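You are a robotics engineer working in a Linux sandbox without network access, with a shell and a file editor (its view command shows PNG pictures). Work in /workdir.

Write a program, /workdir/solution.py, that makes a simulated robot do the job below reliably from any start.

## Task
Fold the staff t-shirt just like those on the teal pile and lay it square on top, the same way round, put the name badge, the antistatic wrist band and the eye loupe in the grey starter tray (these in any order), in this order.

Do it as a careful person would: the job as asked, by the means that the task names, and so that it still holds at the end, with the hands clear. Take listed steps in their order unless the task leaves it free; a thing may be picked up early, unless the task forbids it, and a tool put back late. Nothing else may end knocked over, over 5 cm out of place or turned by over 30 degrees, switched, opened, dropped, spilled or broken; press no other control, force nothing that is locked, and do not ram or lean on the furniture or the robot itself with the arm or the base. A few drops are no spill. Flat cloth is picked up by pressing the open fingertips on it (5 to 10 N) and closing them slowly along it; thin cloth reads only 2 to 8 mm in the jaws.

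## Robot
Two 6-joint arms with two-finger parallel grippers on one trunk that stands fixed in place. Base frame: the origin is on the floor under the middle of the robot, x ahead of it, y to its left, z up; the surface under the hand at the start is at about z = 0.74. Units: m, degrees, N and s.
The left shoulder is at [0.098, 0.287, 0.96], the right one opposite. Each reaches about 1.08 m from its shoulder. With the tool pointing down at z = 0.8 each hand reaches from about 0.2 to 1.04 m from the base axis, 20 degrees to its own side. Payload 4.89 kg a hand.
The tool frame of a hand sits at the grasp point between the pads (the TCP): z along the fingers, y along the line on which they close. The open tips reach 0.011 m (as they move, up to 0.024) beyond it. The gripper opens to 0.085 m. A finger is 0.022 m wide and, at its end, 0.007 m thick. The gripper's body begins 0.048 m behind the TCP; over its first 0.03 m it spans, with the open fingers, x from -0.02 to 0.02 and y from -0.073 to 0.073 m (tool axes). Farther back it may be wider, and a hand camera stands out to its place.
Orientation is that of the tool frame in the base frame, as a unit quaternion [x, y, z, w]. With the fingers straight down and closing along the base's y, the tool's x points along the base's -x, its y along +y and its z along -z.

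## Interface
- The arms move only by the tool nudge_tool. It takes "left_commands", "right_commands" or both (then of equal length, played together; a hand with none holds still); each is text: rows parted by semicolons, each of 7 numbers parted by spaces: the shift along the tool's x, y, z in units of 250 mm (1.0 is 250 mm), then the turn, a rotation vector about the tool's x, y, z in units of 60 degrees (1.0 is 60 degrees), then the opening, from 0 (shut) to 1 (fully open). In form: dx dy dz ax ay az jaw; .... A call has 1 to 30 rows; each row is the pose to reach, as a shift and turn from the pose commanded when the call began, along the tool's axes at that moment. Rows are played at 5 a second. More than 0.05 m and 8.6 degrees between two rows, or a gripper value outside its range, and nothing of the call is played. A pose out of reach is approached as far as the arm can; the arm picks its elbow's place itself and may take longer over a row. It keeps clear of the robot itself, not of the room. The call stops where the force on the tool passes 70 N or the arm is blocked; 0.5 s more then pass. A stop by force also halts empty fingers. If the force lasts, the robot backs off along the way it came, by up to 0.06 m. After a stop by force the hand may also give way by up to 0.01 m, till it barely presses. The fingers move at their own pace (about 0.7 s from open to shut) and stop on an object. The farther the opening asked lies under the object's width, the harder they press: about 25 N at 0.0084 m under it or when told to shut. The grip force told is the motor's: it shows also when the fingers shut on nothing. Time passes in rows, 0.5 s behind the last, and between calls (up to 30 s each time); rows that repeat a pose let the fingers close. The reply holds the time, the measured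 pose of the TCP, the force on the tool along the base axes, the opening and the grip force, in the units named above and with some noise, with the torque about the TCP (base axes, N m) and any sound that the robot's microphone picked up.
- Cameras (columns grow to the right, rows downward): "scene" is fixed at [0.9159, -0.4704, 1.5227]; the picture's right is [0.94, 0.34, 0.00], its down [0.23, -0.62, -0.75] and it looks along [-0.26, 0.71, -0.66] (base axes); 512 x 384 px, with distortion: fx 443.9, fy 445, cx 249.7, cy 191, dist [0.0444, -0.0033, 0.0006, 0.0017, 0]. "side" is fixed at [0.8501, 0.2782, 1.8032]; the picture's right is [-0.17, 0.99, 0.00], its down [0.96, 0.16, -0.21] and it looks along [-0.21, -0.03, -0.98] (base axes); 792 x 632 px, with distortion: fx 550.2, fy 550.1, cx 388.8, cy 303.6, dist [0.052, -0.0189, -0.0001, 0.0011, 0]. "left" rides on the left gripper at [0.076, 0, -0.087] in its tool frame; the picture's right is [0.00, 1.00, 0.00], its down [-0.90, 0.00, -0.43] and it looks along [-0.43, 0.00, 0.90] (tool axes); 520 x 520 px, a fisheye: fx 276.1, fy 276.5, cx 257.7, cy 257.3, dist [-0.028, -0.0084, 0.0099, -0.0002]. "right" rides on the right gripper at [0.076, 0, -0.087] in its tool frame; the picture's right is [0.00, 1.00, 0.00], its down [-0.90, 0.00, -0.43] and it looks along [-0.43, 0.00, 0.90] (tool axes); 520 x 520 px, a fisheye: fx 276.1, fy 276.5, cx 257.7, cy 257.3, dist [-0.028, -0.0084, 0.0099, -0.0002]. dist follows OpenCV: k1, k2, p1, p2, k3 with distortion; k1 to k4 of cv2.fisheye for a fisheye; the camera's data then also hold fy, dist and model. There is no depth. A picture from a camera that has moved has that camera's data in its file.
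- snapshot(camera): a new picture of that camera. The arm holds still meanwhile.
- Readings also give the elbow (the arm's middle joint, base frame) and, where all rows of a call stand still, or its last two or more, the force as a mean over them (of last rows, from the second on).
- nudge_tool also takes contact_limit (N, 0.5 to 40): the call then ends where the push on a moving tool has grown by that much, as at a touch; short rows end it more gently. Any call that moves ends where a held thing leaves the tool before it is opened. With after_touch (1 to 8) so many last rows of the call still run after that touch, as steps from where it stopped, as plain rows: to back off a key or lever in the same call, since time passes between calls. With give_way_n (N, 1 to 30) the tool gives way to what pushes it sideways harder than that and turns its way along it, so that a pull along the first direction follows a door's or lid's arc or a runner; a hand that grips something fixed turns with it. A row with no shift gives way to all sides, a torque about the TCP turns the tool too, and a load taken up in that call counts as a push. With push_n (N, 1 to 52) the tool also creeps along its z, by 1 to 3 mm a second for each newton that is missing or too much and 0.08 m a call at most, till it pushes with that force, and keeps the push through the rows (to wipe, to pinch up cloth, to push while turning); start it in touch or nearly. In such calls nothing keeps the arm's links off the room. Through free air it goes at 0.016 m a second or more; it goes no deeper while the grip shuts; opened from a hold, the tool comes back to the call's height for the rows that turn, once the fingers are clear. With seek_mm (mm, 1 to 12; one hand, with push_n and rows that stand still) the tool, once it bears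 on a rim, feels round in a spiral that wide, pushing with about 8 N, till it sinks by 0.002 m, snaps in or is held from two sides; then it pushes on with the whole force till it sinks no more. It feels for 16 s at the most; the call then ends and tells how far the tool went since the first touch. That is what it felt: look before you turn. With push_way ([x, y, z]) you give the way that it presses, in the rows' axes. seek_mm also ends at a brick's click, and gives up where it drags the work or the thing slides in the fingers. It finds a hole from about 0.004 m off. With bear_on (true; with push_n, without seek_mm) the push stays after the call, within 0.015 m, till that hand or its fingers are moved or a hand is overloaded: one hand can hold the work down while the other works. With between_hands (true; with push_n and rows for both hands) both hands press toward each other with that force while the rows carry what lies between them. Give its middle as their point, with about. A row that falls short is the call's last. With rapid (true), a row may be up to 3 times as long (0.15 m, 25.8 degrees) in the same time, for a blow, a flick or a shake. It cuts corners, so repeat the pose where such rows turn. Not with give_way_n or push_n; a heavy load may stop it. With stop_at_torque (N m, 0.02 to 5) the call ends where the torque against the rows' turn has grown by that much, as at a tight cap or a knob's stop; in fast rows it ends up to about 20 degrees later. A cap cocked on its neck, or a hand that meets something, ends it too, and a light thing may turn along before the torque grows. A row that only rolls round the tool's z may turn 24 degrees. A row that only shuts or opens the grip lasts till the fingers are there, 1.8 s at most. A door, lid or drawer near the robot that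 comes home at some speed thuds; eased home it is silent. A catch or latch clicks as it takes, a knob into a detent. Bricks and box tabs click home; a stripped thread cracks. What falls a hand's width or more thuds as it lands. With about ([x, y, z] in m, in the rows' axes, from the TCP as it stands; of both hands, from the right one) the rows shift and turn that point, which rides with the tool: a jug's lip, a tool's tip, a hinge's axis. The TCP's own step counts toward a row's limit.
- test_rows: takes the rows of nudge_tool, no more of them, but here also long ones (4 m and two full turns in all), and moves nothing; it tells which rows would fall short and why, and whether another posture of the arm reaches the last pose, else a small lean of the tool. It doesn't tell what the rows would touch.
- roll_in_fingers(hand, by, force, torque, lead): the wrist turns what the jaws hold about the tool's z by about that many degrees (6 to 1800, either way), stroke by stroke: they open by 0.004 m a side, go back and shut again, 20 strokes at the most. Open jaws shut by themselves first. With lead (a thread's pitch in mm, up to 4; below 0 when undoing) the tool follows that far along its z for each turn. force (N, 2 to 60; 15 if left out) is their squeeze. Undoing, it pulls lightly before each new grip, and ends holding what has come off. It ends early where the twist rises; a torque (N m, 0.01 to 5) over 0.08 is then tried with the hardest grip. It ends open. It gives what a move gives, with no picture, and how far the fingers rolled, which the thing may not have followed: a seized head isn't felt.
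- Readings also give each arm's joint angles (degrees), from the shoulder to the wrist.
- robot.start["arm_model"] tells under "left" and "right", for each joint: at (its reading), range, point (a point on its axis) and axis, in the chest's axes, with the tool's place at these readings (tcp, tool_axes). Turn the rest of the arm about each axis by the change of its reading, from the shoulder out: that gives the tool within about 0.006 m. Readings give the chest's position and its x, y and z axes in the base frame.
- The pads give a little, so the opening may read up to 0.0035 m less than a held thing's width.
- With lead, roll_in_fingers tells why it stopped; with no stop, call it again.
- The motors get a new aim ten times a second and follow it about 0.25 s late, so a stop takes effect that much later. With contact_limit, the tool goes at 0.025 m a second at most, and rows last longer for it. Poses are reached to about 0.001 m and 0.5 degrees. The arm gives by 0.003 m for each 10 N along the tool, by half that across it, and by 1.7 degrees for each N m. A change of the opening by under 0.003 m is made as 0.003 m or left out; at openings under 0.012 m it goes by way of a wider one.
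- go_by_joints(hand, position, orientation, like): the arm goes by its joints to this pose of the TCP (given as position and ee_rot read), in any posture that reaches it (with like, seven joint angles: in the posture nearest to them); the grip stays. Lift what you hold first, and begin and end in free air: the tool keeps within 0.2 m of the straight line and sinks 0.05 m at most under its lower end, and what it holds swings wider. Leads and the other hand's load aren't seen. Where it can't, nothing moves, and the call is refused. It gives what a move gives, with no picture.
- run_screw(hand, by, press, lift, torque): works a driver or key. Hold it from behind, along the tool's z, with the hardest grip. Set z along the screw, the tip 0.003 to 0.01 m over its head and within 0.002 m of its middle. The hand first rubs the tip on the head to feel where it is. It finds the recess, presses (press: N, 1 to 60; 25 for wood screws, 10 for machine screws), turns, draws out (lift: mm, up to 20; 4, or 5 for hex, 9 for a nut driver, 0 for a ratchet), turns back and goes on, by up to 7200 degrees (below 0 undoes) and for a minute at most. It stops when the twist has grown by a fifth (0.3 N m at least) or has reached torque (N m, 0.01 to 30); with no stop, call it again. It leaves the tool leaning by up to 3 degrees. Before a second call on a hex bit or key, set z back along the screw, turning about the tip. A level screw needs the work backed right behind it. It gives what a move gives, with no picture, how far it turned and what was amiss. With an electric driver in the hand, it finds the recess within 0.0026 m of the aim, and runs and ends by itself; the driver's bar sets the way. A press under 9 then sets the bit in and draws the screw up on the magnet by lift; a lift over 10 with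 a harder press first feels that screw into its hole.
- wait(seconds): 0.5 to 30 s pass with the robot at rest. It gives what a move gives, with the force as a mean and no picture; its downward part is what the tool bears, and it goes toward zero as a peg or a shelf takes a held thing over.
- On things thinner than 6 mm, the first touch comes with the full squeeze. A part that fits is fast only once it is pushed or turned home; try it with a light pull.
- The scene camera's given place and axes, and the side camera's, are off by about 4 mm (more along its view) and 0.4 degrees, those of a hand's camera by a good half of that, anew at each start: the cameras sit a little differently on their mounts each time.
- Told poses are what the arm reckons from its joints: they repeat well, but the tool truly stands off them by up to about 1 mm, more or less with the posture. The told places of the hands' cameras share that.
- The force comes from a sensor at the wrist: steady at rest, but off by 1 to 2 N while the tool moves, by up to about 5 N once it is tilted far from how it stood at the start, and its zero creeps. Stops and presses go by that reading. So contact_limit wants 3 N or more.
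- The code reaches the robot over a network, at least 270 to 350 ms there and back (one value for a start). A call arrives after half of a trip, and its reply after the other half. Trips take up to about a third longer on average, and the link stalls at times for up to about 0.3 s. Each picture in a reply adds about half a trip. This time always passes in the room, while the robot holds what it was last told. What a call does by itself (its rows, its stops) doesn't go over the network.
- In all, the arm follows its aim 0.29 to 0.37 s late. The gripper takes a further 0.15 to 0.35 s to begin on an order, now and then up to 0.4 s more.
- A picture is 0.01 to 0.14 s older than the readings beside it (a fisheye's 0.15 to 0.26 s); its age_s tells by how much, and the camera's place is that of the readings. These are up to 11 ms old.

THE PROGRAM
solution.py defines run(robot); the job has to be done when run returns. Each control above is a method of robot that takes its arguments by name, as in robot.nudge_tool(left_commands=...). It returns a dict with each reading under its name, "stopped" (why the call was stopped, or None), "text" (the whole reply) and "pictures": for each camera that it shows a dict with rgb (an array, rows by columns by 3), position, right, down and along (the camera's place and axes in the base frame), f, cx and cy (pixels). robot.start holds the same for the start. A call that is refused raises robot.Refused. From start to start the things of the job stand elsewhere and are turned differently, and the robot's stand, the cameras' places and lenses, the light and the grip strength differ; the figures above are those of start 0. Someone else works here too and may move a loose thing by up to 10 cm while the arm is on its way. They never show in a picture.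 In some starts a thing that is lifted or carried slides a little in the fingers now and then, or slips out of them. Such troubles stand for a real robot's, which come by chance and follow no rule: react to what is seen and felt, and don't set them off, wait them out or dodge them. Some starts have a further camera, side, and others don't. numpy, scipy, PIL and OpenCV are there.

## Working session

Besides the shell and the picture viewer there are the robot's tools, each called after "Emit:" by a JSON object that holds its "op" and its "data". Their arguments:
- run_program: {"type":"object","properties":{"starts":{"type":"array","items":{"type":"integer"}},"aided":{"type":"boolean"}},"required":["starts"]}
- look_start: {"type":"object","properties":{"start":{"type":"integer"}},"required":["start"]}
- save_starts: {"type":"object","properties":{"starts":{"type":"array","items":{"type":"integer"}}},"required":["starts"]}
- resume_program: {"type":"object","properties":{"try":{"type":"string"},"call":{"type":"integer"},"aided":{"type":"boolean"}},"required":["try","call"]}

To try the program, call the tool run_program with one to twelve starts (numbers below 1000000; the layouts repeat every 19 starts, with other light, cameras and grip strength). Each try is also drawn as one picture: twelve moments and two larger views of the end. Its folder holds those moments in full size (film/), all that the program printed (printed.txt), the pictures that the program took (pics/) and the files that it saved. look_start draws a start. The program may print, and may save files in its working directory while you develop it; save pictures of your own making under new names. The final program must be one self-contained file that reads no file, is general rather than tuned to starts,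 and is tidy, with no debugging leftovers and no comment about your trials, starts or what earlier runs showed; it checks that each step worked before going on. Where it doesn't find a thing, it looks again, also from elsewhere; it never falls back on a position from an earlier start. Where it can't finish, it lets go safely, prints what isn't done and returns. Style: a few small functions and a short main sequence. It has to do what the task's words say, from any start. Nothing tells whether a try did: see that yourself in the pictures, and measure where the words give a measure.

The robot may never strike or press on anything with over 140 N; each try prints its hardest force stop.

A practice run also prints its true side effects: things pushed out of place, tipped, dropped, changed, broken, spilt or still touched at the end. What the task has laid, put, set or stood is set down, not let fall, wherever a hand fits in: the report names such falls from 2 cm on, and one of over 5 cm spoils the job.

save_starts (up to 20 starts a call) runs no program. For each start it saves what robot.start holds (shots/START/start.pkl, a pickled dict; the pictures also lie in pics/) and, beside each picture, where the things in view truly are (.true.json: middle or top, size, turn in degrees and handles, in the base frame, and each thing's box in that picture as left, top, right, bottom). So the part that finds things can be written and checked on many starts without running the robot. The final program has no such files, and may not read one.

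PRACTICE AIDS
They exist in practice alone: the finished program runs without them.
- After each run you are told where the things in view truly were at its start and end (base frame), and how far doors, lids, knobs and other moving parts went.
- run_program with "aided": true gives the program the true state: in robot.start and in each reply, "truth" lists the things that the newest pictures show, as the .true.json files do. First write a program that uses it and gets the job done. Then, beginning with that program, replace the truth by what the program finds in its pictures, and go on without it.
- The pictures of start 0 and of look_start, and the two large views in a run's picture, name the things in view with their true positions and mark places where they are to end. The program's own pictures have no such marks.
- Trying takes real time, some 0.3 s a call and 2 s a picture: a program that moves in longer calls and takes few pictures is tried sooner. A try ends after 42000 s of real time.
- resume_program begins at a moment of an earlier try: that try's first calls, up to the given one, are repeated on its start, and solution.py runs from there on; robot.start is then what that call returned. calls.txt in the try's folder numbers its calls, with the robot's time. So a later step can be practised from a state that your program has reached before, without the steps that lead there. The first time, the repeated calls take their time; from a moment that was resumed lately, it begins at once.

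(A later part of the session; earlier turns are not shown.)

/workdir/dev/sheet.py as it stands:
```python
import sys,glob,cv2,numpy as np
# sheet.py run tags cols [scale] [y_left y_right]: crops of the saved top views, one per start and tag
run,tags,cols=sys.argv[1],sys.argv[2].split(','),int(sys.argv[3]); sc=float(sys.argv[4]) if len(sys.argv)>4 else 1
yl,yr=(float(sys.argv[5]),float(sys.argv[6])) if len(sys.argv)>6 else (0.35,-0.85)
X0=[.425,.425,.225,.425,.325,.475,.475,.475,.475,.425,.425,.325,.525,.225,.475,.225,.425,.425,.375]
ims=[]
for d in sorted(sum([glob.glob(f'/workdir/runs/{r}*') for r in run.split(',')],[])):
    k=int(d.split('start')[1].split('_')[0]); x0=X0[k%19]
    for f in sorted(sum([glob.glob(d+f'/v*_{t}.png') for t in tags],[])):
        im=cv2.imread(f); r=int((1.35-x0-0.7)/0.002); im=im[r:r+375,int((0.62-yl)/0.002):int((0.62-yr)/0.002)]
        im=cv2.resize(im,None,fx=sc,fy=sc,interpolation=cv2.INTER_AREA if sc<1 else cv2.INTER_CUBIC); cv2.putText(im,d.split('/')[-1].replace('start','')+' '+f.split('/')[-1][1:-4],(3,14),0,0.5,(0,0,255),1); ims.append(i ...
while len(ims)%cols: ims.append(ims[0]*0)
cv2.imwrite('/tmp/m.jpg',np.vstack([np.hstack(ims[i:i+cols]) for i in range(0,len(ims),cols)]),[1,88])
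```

```bash
cd /workdir && python3 dev/sheet.py 020 strip,double,aside 6 0.5 0.3 -0.55 && cp /tmp/m.jpg /tmp/m1.jpg && python3 dev/sheet.py 020 laid 5 1 0 -0.7 && cp /tmp/m.jpg /tmp/m2.jpg && cat src/d_shirt.py
```

```text
# ---------------------------------------------------------------- the shirt

INSET = 0.023         # how far inside its sides a folded shirt is pinched
SLACK = 0.022         # what a pinch and a bend take from the length of a fold


class Bench:
    """The bench's front edge, the pile, and the free lane to the left of the pile in which the shirt is folded."""

    def __init__(self, arms):
        self.front = front_edge(View(arms.look('right', (0.55, -0.18), 0.5, 12), 0))
        self.near = max(self.front + 0.055, 0.38)
        tray, things = survey_things(arms, self.front)
        if not tray:
            raise Trouble('the tray is not to be seen')
        edges = [tray.world(np.multiply(TRAY.mark, (side, -1)) / 2)[1] for side in (-1, 1)]
        self.left = min(0.24, *edges, *[frame.origin[1] - 0.035 for frame in things.values() if frame]) - 0.015
        first = survey(arms, (self.front + 0.2, -0.18), 0.52)
        view = View(first, 0.01)
        self.pile = Pile(first, arms.look('right', view.xy[rough_pile(view)].mean(0) + [0.02, 0], 0.36))
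        self.home = self.pile.frame.origin
        lack = self.home[1] + self.pile.size[0] / 2 + 0.715 - self.left
        self.aside = self.home - [0, min(lack, 0.09) if lack > 0.005 else 0]
        log('bench', self.front, self.left, self.home, self.pile.size, self.pile.height, 'lack', lack)  # DBG

    def shirt_in(self, picture, height=0.004):
        """A view of the lane, the shirt's mask in it, and the mask of where the shirt could not be told."""
        view = View(picture, height)
        eye, xy = picture['position'], view.xy
        at_top = xy + (eye[:2] - xy) * self.pile.height / (eye[2] - TABLE)
        hidden = self.pile.covers(xy, 0.01) | self.pile.covers(at_top, 0.01)
        return view, view.cloth(hidden), hidden | ~view.seen


def survey(arms, xy, height=0.46):
    """A picture from the right hand, with the left one out of the way."""
    away = np.array([0.45, 0.3, 1.08])
    arms.go({'left': dict(at=(arms.place('left') + away) / 2)},
            {'left': dict(at=away, yaw=0), 'right': dict(at=above(xy, height), yaw=0, tilt=9, jaw=1)}, {'rows': 2})
    return arms.picture('right')


def slide_pile(arms, pile, goal):
    """Push the pile sideways by its lowest shirt, with the open fingers, until it is seen at the goal."""
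    for _ in range(3):
        aside, along = pile.frame.local(goal)
        if abs(aside) < 0.015:
            return
        side, slope = np.sign(aside) * pile.frame.axes[0], np.clip(along / abs(aside), -0.36, 0.36)
        way = side + slope * pile.frame.axes[1]
        start, end = (pile.frame.origin + way * (shift - pile.size[0] / 2) for shift in (-0.035, abs(aside) - 0.007))
        rot = reaching('right', above(start, 0.14), heading(side) % 180, 18, heading(side))
        arms.go({'right': dict(at=above(start, 0.14), rot=rot, jaw=1)},
                {'right': dict(at=above(start, -0.005), rot=rot), 'step': 0.025},
                {'right': dict(at=above(end, -0.005), rot=rot), 'step': 0.015})
        arms.go(*[{'right': dict(at=above(end - way * 0.025, height), rot=rot)} for height in (-0.002, 0.14)])
        view = View(arms.look('right', goal + [0.02, 0], 0.36), pile.height - 0.005)
        size = pile.locate(view, np.abs(view.xy[..., 1] - goal[1]) > pile.size[0] / 2 + 0.03)
        log('slid', pile.frame.origin - goal, round(pile.frame.down, 1))  # DBG
    raise Trouble('the pile does not slide')


def hang(arms, bench, hand, y):
    """Lift the shirt in one hand until it hangs clear of the bench; returns the x at which it hangs."""
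    x = min(bench.front + 0.25, 0.66)
    rest = {'left': dict(at=[0.45, 0.3, 1.08]), 'right': dict(at=[0.5, -0.45, 1.08])}
    arms.go({**rest, hand: dict(at=[x - 0.05, arms.place(hand)[1] / 2 - 0.04, 1.1], yaw=-30 * SIDE[hand])},
            {hand: dict(at=[x, y, 1.53], tilt=72)}, {'rows': 3})
    arms.check(hand)
    return x


def trail(arms, bench):
    """Hang the shirt from the right hand and draw it out over the bench; returns the spot that hung lowest."""
    x = hang(arms, bench, 'right', 0.03)
    if V['drop']:  # DBG
        V['drop'] -= 1; arms.go({'right': dict(jaw=0.5), 'rows': 6}); arms.check('right')  # DBG
    arms.go({'right': dict(at=[x, -0.42, 1.12], yaw=10, tilt=21), 'left': dict(at=[x - 0.02, 0.08, 1.02], yaw=0, jaw=1)})
    arms.check('right')
    view, cloth, _ = bench.shirt_in(arms.picture('left'))
    spot = tip_of(view, cloth, (x, 9))
    show('trail', view, cloth, points=[spot[0]])  # DBG
    if spot[0][1] > -0.16:
        return spot
    arms.go({'right': dict(at=[x, -0.44, 0.8])})
    arms.let_go('right')
    return tip_of(*bench.shirt_in(survey(arms, (x, -0.2)))[:2], (x, 9))


def stretch(arms, most):
    """Move the right hand away from the left until the cloth between them is taut; returns their distance."""
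    left = arms.place('left')
    arms.go({'right': dict(at=left + most * unit(arms.place('right') - left), rot=arms.rot('right'))}, contact_limit=3.5)
    arms.check('left', 'right')
    return np.linalg.norm(arms.place('right') - left)


def lay_diagonal(arms, bench):
    """Spread the shirt between the hands and lay it down, the left hand holding on; returns its Frame if face up."""
    x, y = np.clip(bench.front + 0.47, 0.77, 0.9), min(0.2, bench.left + 0.02)
    span = min(0.67, np.linalg.norm(arms.place('left') - arms.place('right')) + 0.06)
    arms.go({'left': dict(at=arms.place('left') + [0, 0, 0.25])},
            {'left': dict(at=[x, y, 1.23], yaw=-70, tilt=45), 'right': dict(at=[x, y - span, 1.23], yaw=40, tilt=45)})
    span = stretch(arms, 0.74)
    arms.go({'left': dict(at=[x, y, 1.14], tilt=45), 'right': dict(at=[x, y - span, 1.14], tilt=45)},
            {'left': dict(at=[x - 0.39, y, 0.79]), 'right': dict(at=[x - 0.39, y - span + 0.01, 0.81])})
    arms.let_go('right')
    view, cloth, blind = bench.shirt_in(arms.look('right', (x - 0.17, y - 0.45), 0.42, 6))
    top = [*mirrored([NECK, COLLAR, SHOULDER]), (0, 0.02), NECK, *SLEEVE]
    shirt, miss = match_outline(view, cloth, blind, top, Frame((x - 0.09, y - 0.61), 136), 0.12, 24)
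    log('diagonal', miss, len(view.lettering(cloth)[0]))  # DBG
    show('diagonal', view, cloth, [shirt.world(top)], [shirt.world((0.133, 0.054))])  # DBG
    return shirt if miss < 0.008 and len(view.lettering(cloth)[0]) > 60 else None


def first_hold(arms, bench):
    """Where to pick the shirt up: by a cuff if a sleeve lies open, else by what sticks out most."""
    view, cloth, blind = bench.shirt_in(survey(arms, (bench.near + 0.15, -0.15), 0.52), 0.01)
    x, y = np.moveaxis(view.xy, -1, 0)
    spot = cuff_of(view, cloth, blind) or lobe(view, cloth, (x > bench.front + 0.02) & (y < bench.left))
    show('heap', view, cloth, points=[spot[0]])  # DBG
    return spot


def take_by_side(arms, bench):
    """From any heap, end with the left hand on a corner of the hem and the right on the shoulder above it.

    A shirt held by a cuff hangs lowest by the opposite corner of the hem.
    """
    spot, across = first_hold(arms, bench)
    for _ in range(8):
        arms.pinch(right=(above(spot, 0.008), across))
        spot, across = trail(arms, bench)
        if not arms.holds('right'):
            continue
        arms.yaw['left'] = -60
        arms.pinch(left=(above(spot, 0.004), across))
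        shirt = lay_diagonal(arms, bench)
        if shirt:
            arms.yaw['right'] = 90
            arms.pinch(right=(above(shirt.world((0.133, 0.054)), 0.004), shirt.down + 90))
            return
        arms.go({'left': dict(at=above(arms.place('left'), 0.015))})
        arms.let_go('left')
        spot, across = first_hold(arms, bench)
    raise Trouble('the shirt does not open out')


def lay_flat(arms, bench):
    """Lay the shirt on its face along the lane, with the held side and its sleeve folded onto the back."""
    near, hem, x = bench.near, bench.left - 0.005, min(bench.near + 0.5, 1.03)
    arms.go({'left': dict(at=[x - 0.3, hem, 1.1], yaw=-90), 'right': dict(at=[x - 0.15, hem - 0.55, 1.05], yaw=90)},
            {'left': dict(at=[x - 0.1, hem, 1.33], tilt=60), 'right': dict(at=[x - 0.1, hem - 0.58, 1.26], tilt=60)})
    y = hem - np.sqrt((stretch(arms, 0.66) - 0.025) ** 2 - 0.07 ** 2)

    def both(x, z, tilt, step=0.044):
        return {'left': dict(at=[x, hem, z + 0.07], tilt=tilt), 'right': dict(at=[x, y, z], tilt=tilt), 'step': step}
    arms.go(both(x, 1.25, 75), {'rows': 3}, both(x - 0.02, 1.2, 75), both(near + 0.22, 0.98, 45, 0.035),
            both(near, 0.755, 30, 0.03), {'left': dict(at=[near + 0.07, hem - 0.005, 0.755]), 'step': 0.02})
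    arms.check('left', 'right')
    arms.let_go('left', 'right')


def fold_over(arms, goals, height, comb, leans=dict.fromkeys(SIDE, {})):
    """Carry pinched cloth up over its crease and down to the goals, and leave it there."""
    up, down = {'step': 0.033}, {'step': 0.03}
    for hand, goal in goals.items():
        start = arms.place(hand)[:2]
        up[hand] = dict(at=above((start + goal) / 2, 0.44 * np.linalg.norm(goal - start)))
        down[hand] = dict(at=above(goal, height), **leans[hand])
    arms.go(up, down)
    arms.check(*goals)
    arms.let_go(*goals, opening=0.5, comb=comb)


def fold_side(arms, bench):
    """Fold the flat shirt's far side and sleeve onto its back; returns a Frame at the middle of the strip."""
    view, cloth, blind = bench.shirt_in(survey(arms, (bench.near + 0.19, bench.left - 0.42)))
    side = [*SLEEVE, HEM, (-0.05, HEM[1])]
    shirt, miss = match_outline(view, cloth, blind, side, Frame((bench.near + 0.14, bench.left - 0.69), 90), 0.07, 12)
    show('flat', view, cloth, [shirt.world(side)])  # DBG
    width, span = bench.pile.size[0] - 0.01, (0.08, 0.62)
    crease = edge(shirt, view.xy[cloth], 0, -1, span)
    log('flat', miss, round(shirt.down), 'crease', crease)  # DBG
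    if miss > 0.009 or len(view.lettering(cloth)[0]) > 60 or np.abs(crease + width / 2).max() > 0.05:
        raise Trouble('the shirt does not lie flat on its face')
    ends = shirt.world(np.transpose([crease + width / 2, span]))
    strip = Frame(ends.mean(0), heading(ends[1] - ends[0]))
    cuff, across = tip_of(view, cloth, shirt.world(np.add(CUFF_TOP, (0.08, -0.015))))
    corner, _ = tip_of(view, cloth, shirt.world(np.add(HEM, 0.06)))
    arms.yaw.update(left=-90, right=0)
    arms.pinch(left=(above(corner, 0.004), strip.down + 90), right=(above(cuff, 0.004), across))
    goals = {hand: strip.world(strip.local(spot) * (-1, 1) + (width + slack, 0))
             for hand, spot, slack in (('left', corner, 0.026), ('right', cuff, 0.05))}
    fold_over(arms, goals, 0.018, -0.04 * strip.axes[0])
    return strip


class Folded:
    """A folded shirt as it is seen: a Frame at its middle, its widths at both ends, its length and its flaws."""

    def __init__(self, view, cloth, guess):
        self.points, self.frame = view.xy[cloth], guess
        for _ in range(3):
            top, bottom = np.percentile(self.frame.local(self.points)[:, 1], (0.15, 99))
            span = top + 0.07, bottom - 0.03
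            low, high = (edge(self.frame, self.points, 0, sign, span) for sign in (-1, 1))
            end = edge(self.frame, self.points, 1, 1, (low[1] + 0.03, high[1] - 0.03))
            slant = np.degrees(np.diff(low + high)[0] / np.diff(span)[0] / 2)
            self.frame = Frame(self.frame.world((np.mean([low, high]), (top + end.mean()) / 2)), self.frame.down - slant)
        self.widths, self.length, self.skew = high - low, end.mean() - top, end[1] - end[0]
        self.sticking = (np.abs(self.frame.local(self.points)) - (self.widths.mean() / 2, self.length / 2)).max()
        self.letters = np.vstack(view.lettering(cloth))

    def sides(self, v):
        """Where the left hand and the right pinch it at this level."""
        return np.array([edge(self.frame, self.points, 0, sign, (v - 0.02, v + 0.02)).mean() - sign * INSET
                         for sign in (-1, 1)])

    def corners(self, inside):
        """The spots for both hands, this far inside the end that is away from the collar."""
        us = self.sides(self.length / 2 - 0.04)
        return dict(zip(SIDE, np.transpose([us, edge(self.frame, self.points, 1, 1, us) - inside])))


def look_at(arms, bench, guess, tag):
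    view, cloth, _ = bench.shirt_in(survey(arms, (guess.origin[0] + 0.03, guess.origin[1]), 0.42), 0.01)
    show(tag, view, cloth)  # DBG
    folded = Folded(view, cloth, guess)
    log(tag, round(folded.frame.down), 'w', folded.widths, 'l', folded.length, 'skew', folded.skew, 'out', folded.sticking)  # DBG
    return folded


def take_by_corners(arms, folded, spots, height, opening, turns, lean=0):
    """Pinch a folded shirt at two spots, closing at these angles to its length."""
    arms.yaw.update(left=0, right=0)
    arms.pinch(opening, 0.003, lean, **{hand: (above(folded.frame.world(spots[hand]), height), folded.frame.down + turn)
                                        for hand, turn in zip(SIDE, turns)})


def fold_hem(arms, bench, strip):
    """Fold the strip's hem up to its shoulders; returns a Frame at about the middle of what that makes."""
    spots, top, length = strip.corners(0.014), -strip.length / 2, bench.pile.size[1] + V['long']
    take_by_corners(arms, strip, spots, 0.007, 0.5, (180, 180))
    shift = strip.sides(top + 0.08).mean() - np.mean([u for u, _ in spots.values()])
    goals = {hand: strip.frame.world((u + shift, 2 * (top + length + SLACK) - v)) for hand, (u, v) in spots.items()}
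    leans = {'left': dict(tilt=21, toward=min(-70, 200 * goals['left'][0] - 175)), 'right': dict(tilt=V['back'], toward=90)}
    fold_over(arms, goals, 0.027, -0.045 * strip.frame.axes[1], leans)
    return Frame(strip.frame.world((0, top + length / 2)), strip.frame.down)


def draw_aside(arms, bench, folded):
    """Draw the folded shirt by its fold to the lane's left end, to make room for the pile; returns its new Frame."""
    spots = folded.corners(0.018)
    take_by_corners(arms, folded, spots, 0.012, 0.5, (180, 180))
    goal = Frame((folded.frame.origin[0], bench.left - 0.01 - folded.length / 2), 90)
    arms.go(*[{hand: dict(at=above(frame.world(spots[hand] + (0, shift)), height)) for hand in SIDE} | {'step': 0.03}
              for frame, shift, height in ((folded.frame, 0.02, 0.04), (goal, -0.045, 0.035), (goal, -0.02, 0.02))])
    arms.check('left', 'right')
    arms.let_go('left', 'right', opening=0.5, comb=(0, 0.025))
    return goal


def pile_place(bench, folded):
    """Where the pile is beside the folded shirt, with its far corners in the left hand's reach."""
    y = folded.frame.origin[1] - (folded.length + bench.pile.size[0]) / 2 - 0.03
    x = np.sqrt(0.95 ** 2 - (0.3 - y) ** 2) - 0.06
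    return np.array([np.clip(x, bench.home[0] - 0.1, bench.home[0]), y])


def lay_on_pile(arms, pile, folded):
    """Hang the folded shirt by the corners of its collar end, turn it, and lay it face up along the pile."""
    us = folded.sides(0.08 - folded.length / 2) + np.multiply(V['inward'], (1, -1))
    v = V['depth'] - folded.length / 2
    take_by_corners(arms, folded, {hand: (u, v) for hand, u in zip(SIDE, us)}, 0.012, V['open'], (-V['turn'], V['turn']), V['lean'])
    drop = folded.length / 2 - v - V['open'] * 0.04     # from the fingertips to the fold
    yaws, turn = dict(arms.yaw), wrap(pile.frame.down - 180 - folded.frame.down)

    def pose(middle, share, height, step, **lean):
        bar = Frame(middle, folded.frame.down + turn * share)
        return {hand: dict(at=above(bar.world((u, 0)), height), yaw=yaws[hand] + turn * share, **lean)
                for hand, u in zip(SIDE, us)} | {'step': step}

    def over_pile(ahead, height, **lean):
        return pose(pile.frame.world((0, pile.size[1] / 2 - ahead)), 1, pile.height + height, 0.022, **lean)
    lifted, start = folded.frame.world((0, v + 0.19)), pile.frame.world((0, pile.size[1] / 2 + 0.015))
    arms.go(pose(folded.frame.world((0, v + 0.1)), 0, 0.18, 0.03),
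            *[pose(lifted + (start - lifted) * t, t, pile.height + drop + 0.07, 0.03) for t in np.linspace(0, 1, 4)],
            {'rows': 5})
    arms.check('left', 'right')
    arms.picture('scene')  # DBG
    arms.go(over_pile(-0.015, drop + 0.02), over_pile(0.07, drop - 0.04), over_pile(0.75 * drop, 0.25 * drop + 0.035),
            over_pile(drop, 0.022, tilt=V['tilt']))
    arms.check('left', 'right')
    arms.let_go('left', 'right', opening=0.6, comb=-V['comb'] * pile.frame.axes[1])


def report(arms, pile):  # DBG
    view = View(survey(arms, pile.frame.origin + [0.02, 0], 0.38), pile.height + 0.008)  # DBG
    box, cloth = np.array([[1, 1], [1, -1], [-1, -1], [-1, 1], [1, 1]]) / 2, view.cloth()  # DBG
    show('laid', view, cloth, [pile.frame.world(box * pile.size)])  # DBG
    local, white = pile.frame.local(view.xy[cloth]), pile.frame.local(view.lettering(cloth)[1])  # DBG
    log('laid over', -local.min(0) - pile.size / 2, local.max(0) - pile.size / 2, 'print', *([white.mean(0), round(np.degrees(np.polyfit(*white.T, 1)[0]))] if len(white) > 50 else []))  # DBG
    arms.look('right', pile.frame.origin + [0.05, 0.3], 0.15)  # DBG


def fold_onto_pile(arms, bench):
    slide_pile(arms, bench.pile, bench.aside)
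    take_by_side(arms, bench)
    lay_flat(arms, bench)
    strip = look_at(arms, bench, fold_side(arms, bench), 'strip')
    folded = look_at(arms, bench, fold_hem(arms, bench, strip), 'double')
    folded = look_at(arms, bench, draw_aside(arms, bench, folded), 'aside')
    slide_pile(arms, bench.pile, pile_place(bench, folded))
    lay_on_pile(arms, bench.pile, folded)
    report(arms, bench.pile)  # DBG
    slide_pile(arms, bench.pile, bench.home)


def clear_lane(arms, bench):
    """After a mishap, put the shirt down in the lane, off the pile, and free the hands."""
    pile = bench.pile
    holder = next((hand for hand in ('right', 'left') if arms.holds(hand)), None)
    arms.let_go(*[hand for hand in SIDE if hand != holder])
    if not holder:
        return
    y = bench.left - 0.15
    x = hang(arms, bench, holder, y)
    arms.go({holder: dict(at=[x, y - 0.05, TABLE + 0.12])})
    arms.let_go(holder)
```

```bash
cd /workdir && cat src/b_arm.py && cat src/x6.py && cat src/dbg.py && cat src/a_head.py
```

```text
# ---------------------------------------------------------------- arms

def tool(yaw=0.0, tilt=0.0, toward=0.0):
    """Fingers down, turned by yaw (0: closing along y), then tipped by tilt toward a heading."""
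    axis = np.append(ray(toward - 90), 0)
    return Rotation.from_rotvec(axis * tilt, degrees=True) * Rotation.from_euler('z', yaw, degrees=True) \
        * Rotation.from_quat([0, 1, 0, 0])


def bearing(hand, p):
    return heading([p[0] - 0.06, p[1] - 0.42 * SIDE[hand]])


def wrist(p, rot):
    return p - rot.apply([0, 0, 0.242 + TIP])


def fits(hand, p, rot):
    """Whether the arm reaches this pose and keeps within the robot's own width on the wall's side."""
    root = np.array([0.06, 0.42 * SIDE[hand], 0.96])
    z, joint = rot.apply([0, 0, 1]), wrist(p, rot) - root
    swing = heading(joint) + SIDE[hand] * np.degrees(np.arcsin(min(1, 0.134 / np.hypot(*joint[:2]))))
    ahead, across = np.append(ray(swing), 0), np.append(ray(swing + 90), 0)
    link = unit(np.cross(z, across))
    out, up = (joint - 0.1 * link) @ ahead, (joint - 0.1 * link)[2]
    span = np.hypot(out, up)
    if not 0.2 < span < 0.802:
        return False
    elbow = 0.425 * np.cos(np.arctan2(up, out) + np.arccos((span ** 2 + 0.027) / (0.85 * span)))
    roll = np.degrees(np.arctan2(rot.apply([1, 0, 0]) @ np.cross(link, z), -rot.apply([1, 0, 0]) @ link))
    return abs(roll) < 165 and root[1] + max(out * ahead[1], elbow * ahead[1]) < 0.485


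def reaching(hand, p, yaw, wish=0, toward=None):
    """The tool orientation with this yaw, leaning (outward) as nearly as wished, in which the hand gets to p, if any."""
    toward = bearing(hand, p) if toward is None else toward
    tilts = sorted(range(-30, 91, 3), key=lambda tilt: abs(tilt - wish))
    return next((rot for rot in (tool(yaw, tilt, toward) for tilt in tilts) if fits(hand, p, rot)), None)


def pinching(hand, p, closing, lean, yaw_near, wrists):
    """The (yaw, orientation) that gets to p and closes most nearly along a heading, with level tips but for a lean."""
    first = yaw_near + wrap(closing - 90 - yaw_near, 180)
    choices = [(abs(change) + 1.5 * abs(tilt) + abs(flip) / 6, first + change + flip, tilt)
               for change in range(-90, 91, 10) for flip in (-180, 0, 180)
               for tilt in range(-60, 34, 3)]    # the camera is on top for a negative tilt
    for _, yaw, tilt in sorted(choices):
        rot = Rotation.from_rotvec([*lean * ray(closing - 90), 0], degrees=True) * tool(yaw, tilt, yaw)
        if abs(yaw - bearing(hand, p)) < 180 and fits(hand, p, rot) \
                and all(np.linalg.norm(wrist(p, rot) - other) > 0.21 for other in wrists):
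            return yaw, rot
    raise Trouble('the cloth is out of reach')


class Arms:
    """The robot's two hands, moved along straight legs; a hand's place is that of its shut fingertips."""

    def __init__(self, robot):
        self.robot, self.state = robot, robot.start
        self.jaw = {hand: min(1.0, self.width(hand) / 0.085) for hand in SIDE}
        self.jaw = {hand: 0.0 if self.state[hand + '_grasp_force'] > 3 else self.jaw[hand] for hand in SIDE}  # DBG
        self.yaw = {hand: 0.0 for hand in SIDE}

    def place(self, hand):
        return self.state[hand + '_position'] + self.rot(hand).apply([0, 0, TIP])

    def rot(self, hand):
        return Rotation.from_quat(self.state[hand + '_ee_rot'])

    def width(self, hand):
        return self.state[hand + '_grip_width']

    def picture(self, camera):
        return self.robot.snapshot(camera=camera)['pictures'][camera]

    def play(self, paths, **options):
        """Play lists of (position, orientation, opening), one per hand; returns why it stopped, if it did."""
        for first in range(0, len(next(iter(paths.values()))), 30):
            commands = {}
            for hand, path in paths.items():
                back, tcp = self.rot(hand).inv(), self.state[hand + '_position']
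                rows = [[*back.apply(p - rot.apply([0, 0, TIP]) - tcp) / 0.25,
                         *(back * rot).as_rotvec(degrees=True) / 60, jaw] for p, rot, jaw in path[first:first + 30]]
                commands[hand + '_commands'] = '; '.join(' '.join('%.5f' % v for v in row) for row in rows)
                self.jaw[hand] = rows[-1][-1]
            try:
                self.state = self.robot.nudge_tool(**commands, **options)
            except self.robot.Refused as refusal:
                raise Trouble(refusal) from None
            trace(self, options)  # DBG
            if self.state['stopped']:
                return self.state['stopped']
            if 'out of reach' in self.state['text']:
                log(self.state['text'].split('out of reach')[1][:130])  # DBG
                raise Trouble('an arm cannot follow its path')
        return None

    def go(self, *legs, **options):
        """Each leg gives per hand a dict of at, jaw, and rot or yaw, tilt and toward; and perhaps its step or rows."""
        hands = [hand for hand in SIDE if any(hand in leg for leg in legs)]
        paths = {hand: [(self.place(hand), self.rot(hand), self.jaw[hand])] for hand in hands}
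        for leg in legs:
            goals, rows = {}, leg.get('rows', 1)
            for hand in hands:
                aim, (p, rot, jaw) = leg.get(hand, {}), paths[hand][-1]
                self.yaw[hand] = aim.get('yaw', self.yaw[hand])
                at = np.array(aim.get('at', p), float)
                turned = aim.get('rot', rot)
                if 'at' in aim and 'rot' not in aim:
                    turned = reaching(hand, at, self.yaw[hand], aim.get('tilt', 0), aim.get('toward'))
                if turned is None:
                    raise Trouble(f'{at.round(2)} is out of reach for the {hand} hand')
                goals[hand] = at, turned, aim.get('jaw', jaw)
                rows = max(rows, np.linalg.norm(at - p) / leg.get('step', 0.044),
                           np.degrees((rot.inv() * turned).magnitude()) / 8)
            for hand, (at, turned, jaw) in goals.items():
                p, rot, _ = paths[hand][-1]
                between = Slerp([0, 1], Rotation.concatenate([rot, turned]))
                paths[hand] += [(p + (at - p) * t, between(t), jaw)
                                for t in np.linspace(0, 1, int(np.ceil(rows)) + 1)[1:]]
        stopped = self.play({hand: path[1:] for hand, path in paths.items()}, **options)
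        if stopped and 'contact_limit' not in options:
            raise Trouble(stopped)
        return stopped

    def press(self, hands, opening):
        """Bear straight down on the cloth while the jaws close along it."""
        ways = [self.rot(hand).inv().apply([0, 0, -1]) for hand in hands]
        if ways[0] @ ways[-1] < 0.97:
            for hand in hands:
                self.press([hand], opening)
            return
        self.play({hand: [(self.place(hand), self.rot(hand), opening * share) for share in (1, 1, 2 / 3, 1 / 3, 0, 0)]
                   for hand in hands}, push_n=7, push_way=unit(sum(ways)).round(4).tolist())

    def pinch(self, opening=0.5, least=0.0015, lean=0, **spots):
        """Pinch up cloth; a spot is a place on its surface and a heading, into the cloth, along which to close.

        A lean brings the outer finger down beside a thick edge, so that it takes the lowest layers too.
        """
        over, near, wrists = {}, {}, []
        for hand, (p, closing) in spots.items():
            yaw, rot = pinching(hand, p, closing, lean, self.yaw[hand], wrists)
            wrists.append(wrist(p, rot))
            over[hand] = dict(at=p + [0, 0, 0.07], yaw=yaw, rot=rot, jaw=opening)
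            near[hand] = dict(at=p + [0, 0, 0.002], rot=rot)
        self.go(over, {**near, 'step': 0.02})
        self.press(list(spots), opening)
        log('pinch', *[round(self.width(hand) * 1000, 1) for hand in spots])  # DBG
        for hand, (p, closing) in spots.items():
            if self.width(hand) < least:
                deeper = p + [*0.008 * ray(closing), 0.002]
                self.go({hand: dict(at=p + [0, 0, 0.01], rot=self.rot(hand), jaw=opening + 0.15), 'rows': 3},
                        {hand: dict(at=deeper, rot=self.rot(hand)), 'rows': 2})
                self.press([hand], opening + 0.15)
                log('again', round(self.width(hand) * 1000, 1))  # DBG
        self.check(*spots)

    def holds(self, hand):
        return self.jaw[hand] == 0 and self.width(hand) > 0.0006

    def check(self, *hands):
        for hand in hands:
            if not self.holds(hand):
                raise Trouble(f'the {hand} hand holds no cloth')

    def let_go(self, *hands, opening=0.4, comb=(0, 0)):
        """Open the jaws, stroke the pinched edge flat by a level shift if asked, and draw them up and back."""
        stroke, rise = {'step': 0.015}, {}
        for hand in hands:
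            rot, end = self.rot(hand), self.place(hand) + [*comb, 0]
            for leg, at in (stroke, end), (rise, end + [0, 0, 0.04] - rot.apply([0, 0, 0.06])):
                leg[hand] = dict(at=at, rot=rot) if fits(hand, at, rot) else dict(at=at)
        self.go({**{hand: dict(jaw=opening) for hand in hands}, 'rows': 3}, stroke, rise)

    def look(self, hand, xy, height, tilt=0):
        """Take a hand over a place, and a picture from there."""
        self.go({hand: dict(at=above(xy, height), yaw=0, tilt=tilt, jaw=1), 'rows': 3}, {'rows': 2})
        return self.picture(hand)




import os
START = int(os.getcwd().split('start')[-1]) if 'start' in os.getcwd() else 0
V = dict(drop=0, long=0.006, back=30, inward=0, depth=0.05, open=0.7, turn=0, lean=0, tilt=0, comb=0.055)
V.update([dict(), dict(turn=40, depth=0.062, open=0.65, inward=0.002), dict(lean=8, tilt=-24, long=0.0, depth=0.043, open=0.6)][START // 19 % 3])


def run(robot):
    arms = Arms(robot)
    try:
        bench = Bench(arms)
        for attempt in range(2):
            try:
                fold_onto_pile(arms, bench)
                break
            except Trouble as trouble:
                print('TROUBLE', trouble)
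                if arms.state['time_s'] > 70:
                    break
                clear_lane(arms, bench)
    except Exception as e:
        import traceback
        print('FAILED', repr(e)[:200], [f.lineno for f in traceback.extract_tb(e.__traceback__)])
# DBG-BEGIN
QUIET = False
T0 = time.time()
COUNT = [0]
CALLS = [0]
def log(*a):
    if not QUIET:
        print(*[np.round(x, 3).tolist() if isinstance(x, (np.ndarray, float, np.floating)) else x for x in a], flush=True)
def note(*a):
    if not QUIET:
        open('trace.txt', 'a').write('# ' + ' '.join(str(np.round(np.asarray(x, float), 3).tolist() if isinstance(x, (np.ndarray, float, np.floating)) else x) for x in a) + '\n')
def trace(arms, options):
    s = arms.state
    line = '   t=%.1f/%.0f ' % (s['time_s'], time.time() - T0) + ' '.join('%s%s f%s w%.1f' % (h[0], np.round(s[h + '_position'], 3).tolist(), s[h + '_ft_force'], s[h + '_grip_width'] * 1000) for h in SIDE) + ' %s %s' % (options or '', (s['stopped'] or '')[:120])
    for t in s.get('truth') or []:
        if 'neck' in t:
            line += '\n        own %s neck %s open %s top %s' % (t['own_corners'], t['neck'], t['lies_open'], t['top_z'])
    if not QUIET:
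        open('trace.txt', 'a').write(line + '\n')
def show(tag, view, mask=None, lines=(), points=()):
    im = np.clip(view.rgb - 2, 0, 255).astype(np.uint8)[..., ::-1].copy()
    im[~view.seen] //= 2
    if mask is not None:
        im[mask & ~ndimage.binary_erosion(mask)] = (0, 255, 255)
    px = lambda xy: np.rint(np.moveaxis(view.index(xy), 0, -1)[..., ::-1]).astype(np.int32)
    for line in lines:
        cv2.polylines(im, [px(np.array(line))], False, (0, 0, 255), 1)
    for p in points:
        cv2.circle(im, tuple(int(v) for v in px(np.array(p[:2]))), 3, (255, 0, 255), -1)
    COUNT[0] += 1
    cv2.imwrite('v%02d_%s.png' % (COUNT[0], tag), im[::-1, ::-1])
OUTLINE = [(0, 0.02), NECK, COLLAR, SHOULDER, CUFF_TOP, CUFF_LOW, ARMPIT, HEM]
OUTLINE = OUTLINE + [(-u, v) for u, v in OUTLINE[::-1]]
# DBG-END


"""Fold the staff t-shirt onto its pile, then put the three small things in the starter tray."""
from typing import NamedTuple

import cv2
import numpy as np
from scipy import ndimage, stats
from scipy.spatial.transform import Rotation, Slerp
import time, pickle  # DBG

TABLE = 0.74          # height of the bench top
CELL = 0.002          # pixel size of the top views
SIDE = {'left': 1, 'right': -1}
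TIP = 0.024           # how far the shut fingertips reach beyond the TCP

# Half of the flat shirt's outline: (distance from its middle line, distance below the collar's tips).
NECK, COLLAR, SHOULDER = (0.077, 0.0), (0.090, 0.015), (0.207, 0.075)
CUFF_TOP, CUFF_LOW, ARMPIT, HEM = (0.357, 0.186), (0.281, 0.305), (0.235, 0.287), (0.235, 0.692)
SLEEVE = [COLLAR, SHOULDER, CUFF_TOP, CUFF_LOW, ARMPIT, (0.235, 0.35)]


class Trouble(Exception):
    """A step did not have the result that it should have."""


def unit(v):
    return np.asarray(v, float) / (np.linalg.norm(v) + 1e-12)


def heading(v):
    return np.degrees(np.arctan2(v[1], v[0]))


def ray(degrees):
    return np.array([np.cos(np.radians(degrees)), np.sin(np.radians(degrees))])


def wrap(degrees, period=360):
    return (degrees + period / 2) % period - period / 2


def above(xy, height):
    return np.array([xy[0], xy[1], TABLE + height])
```

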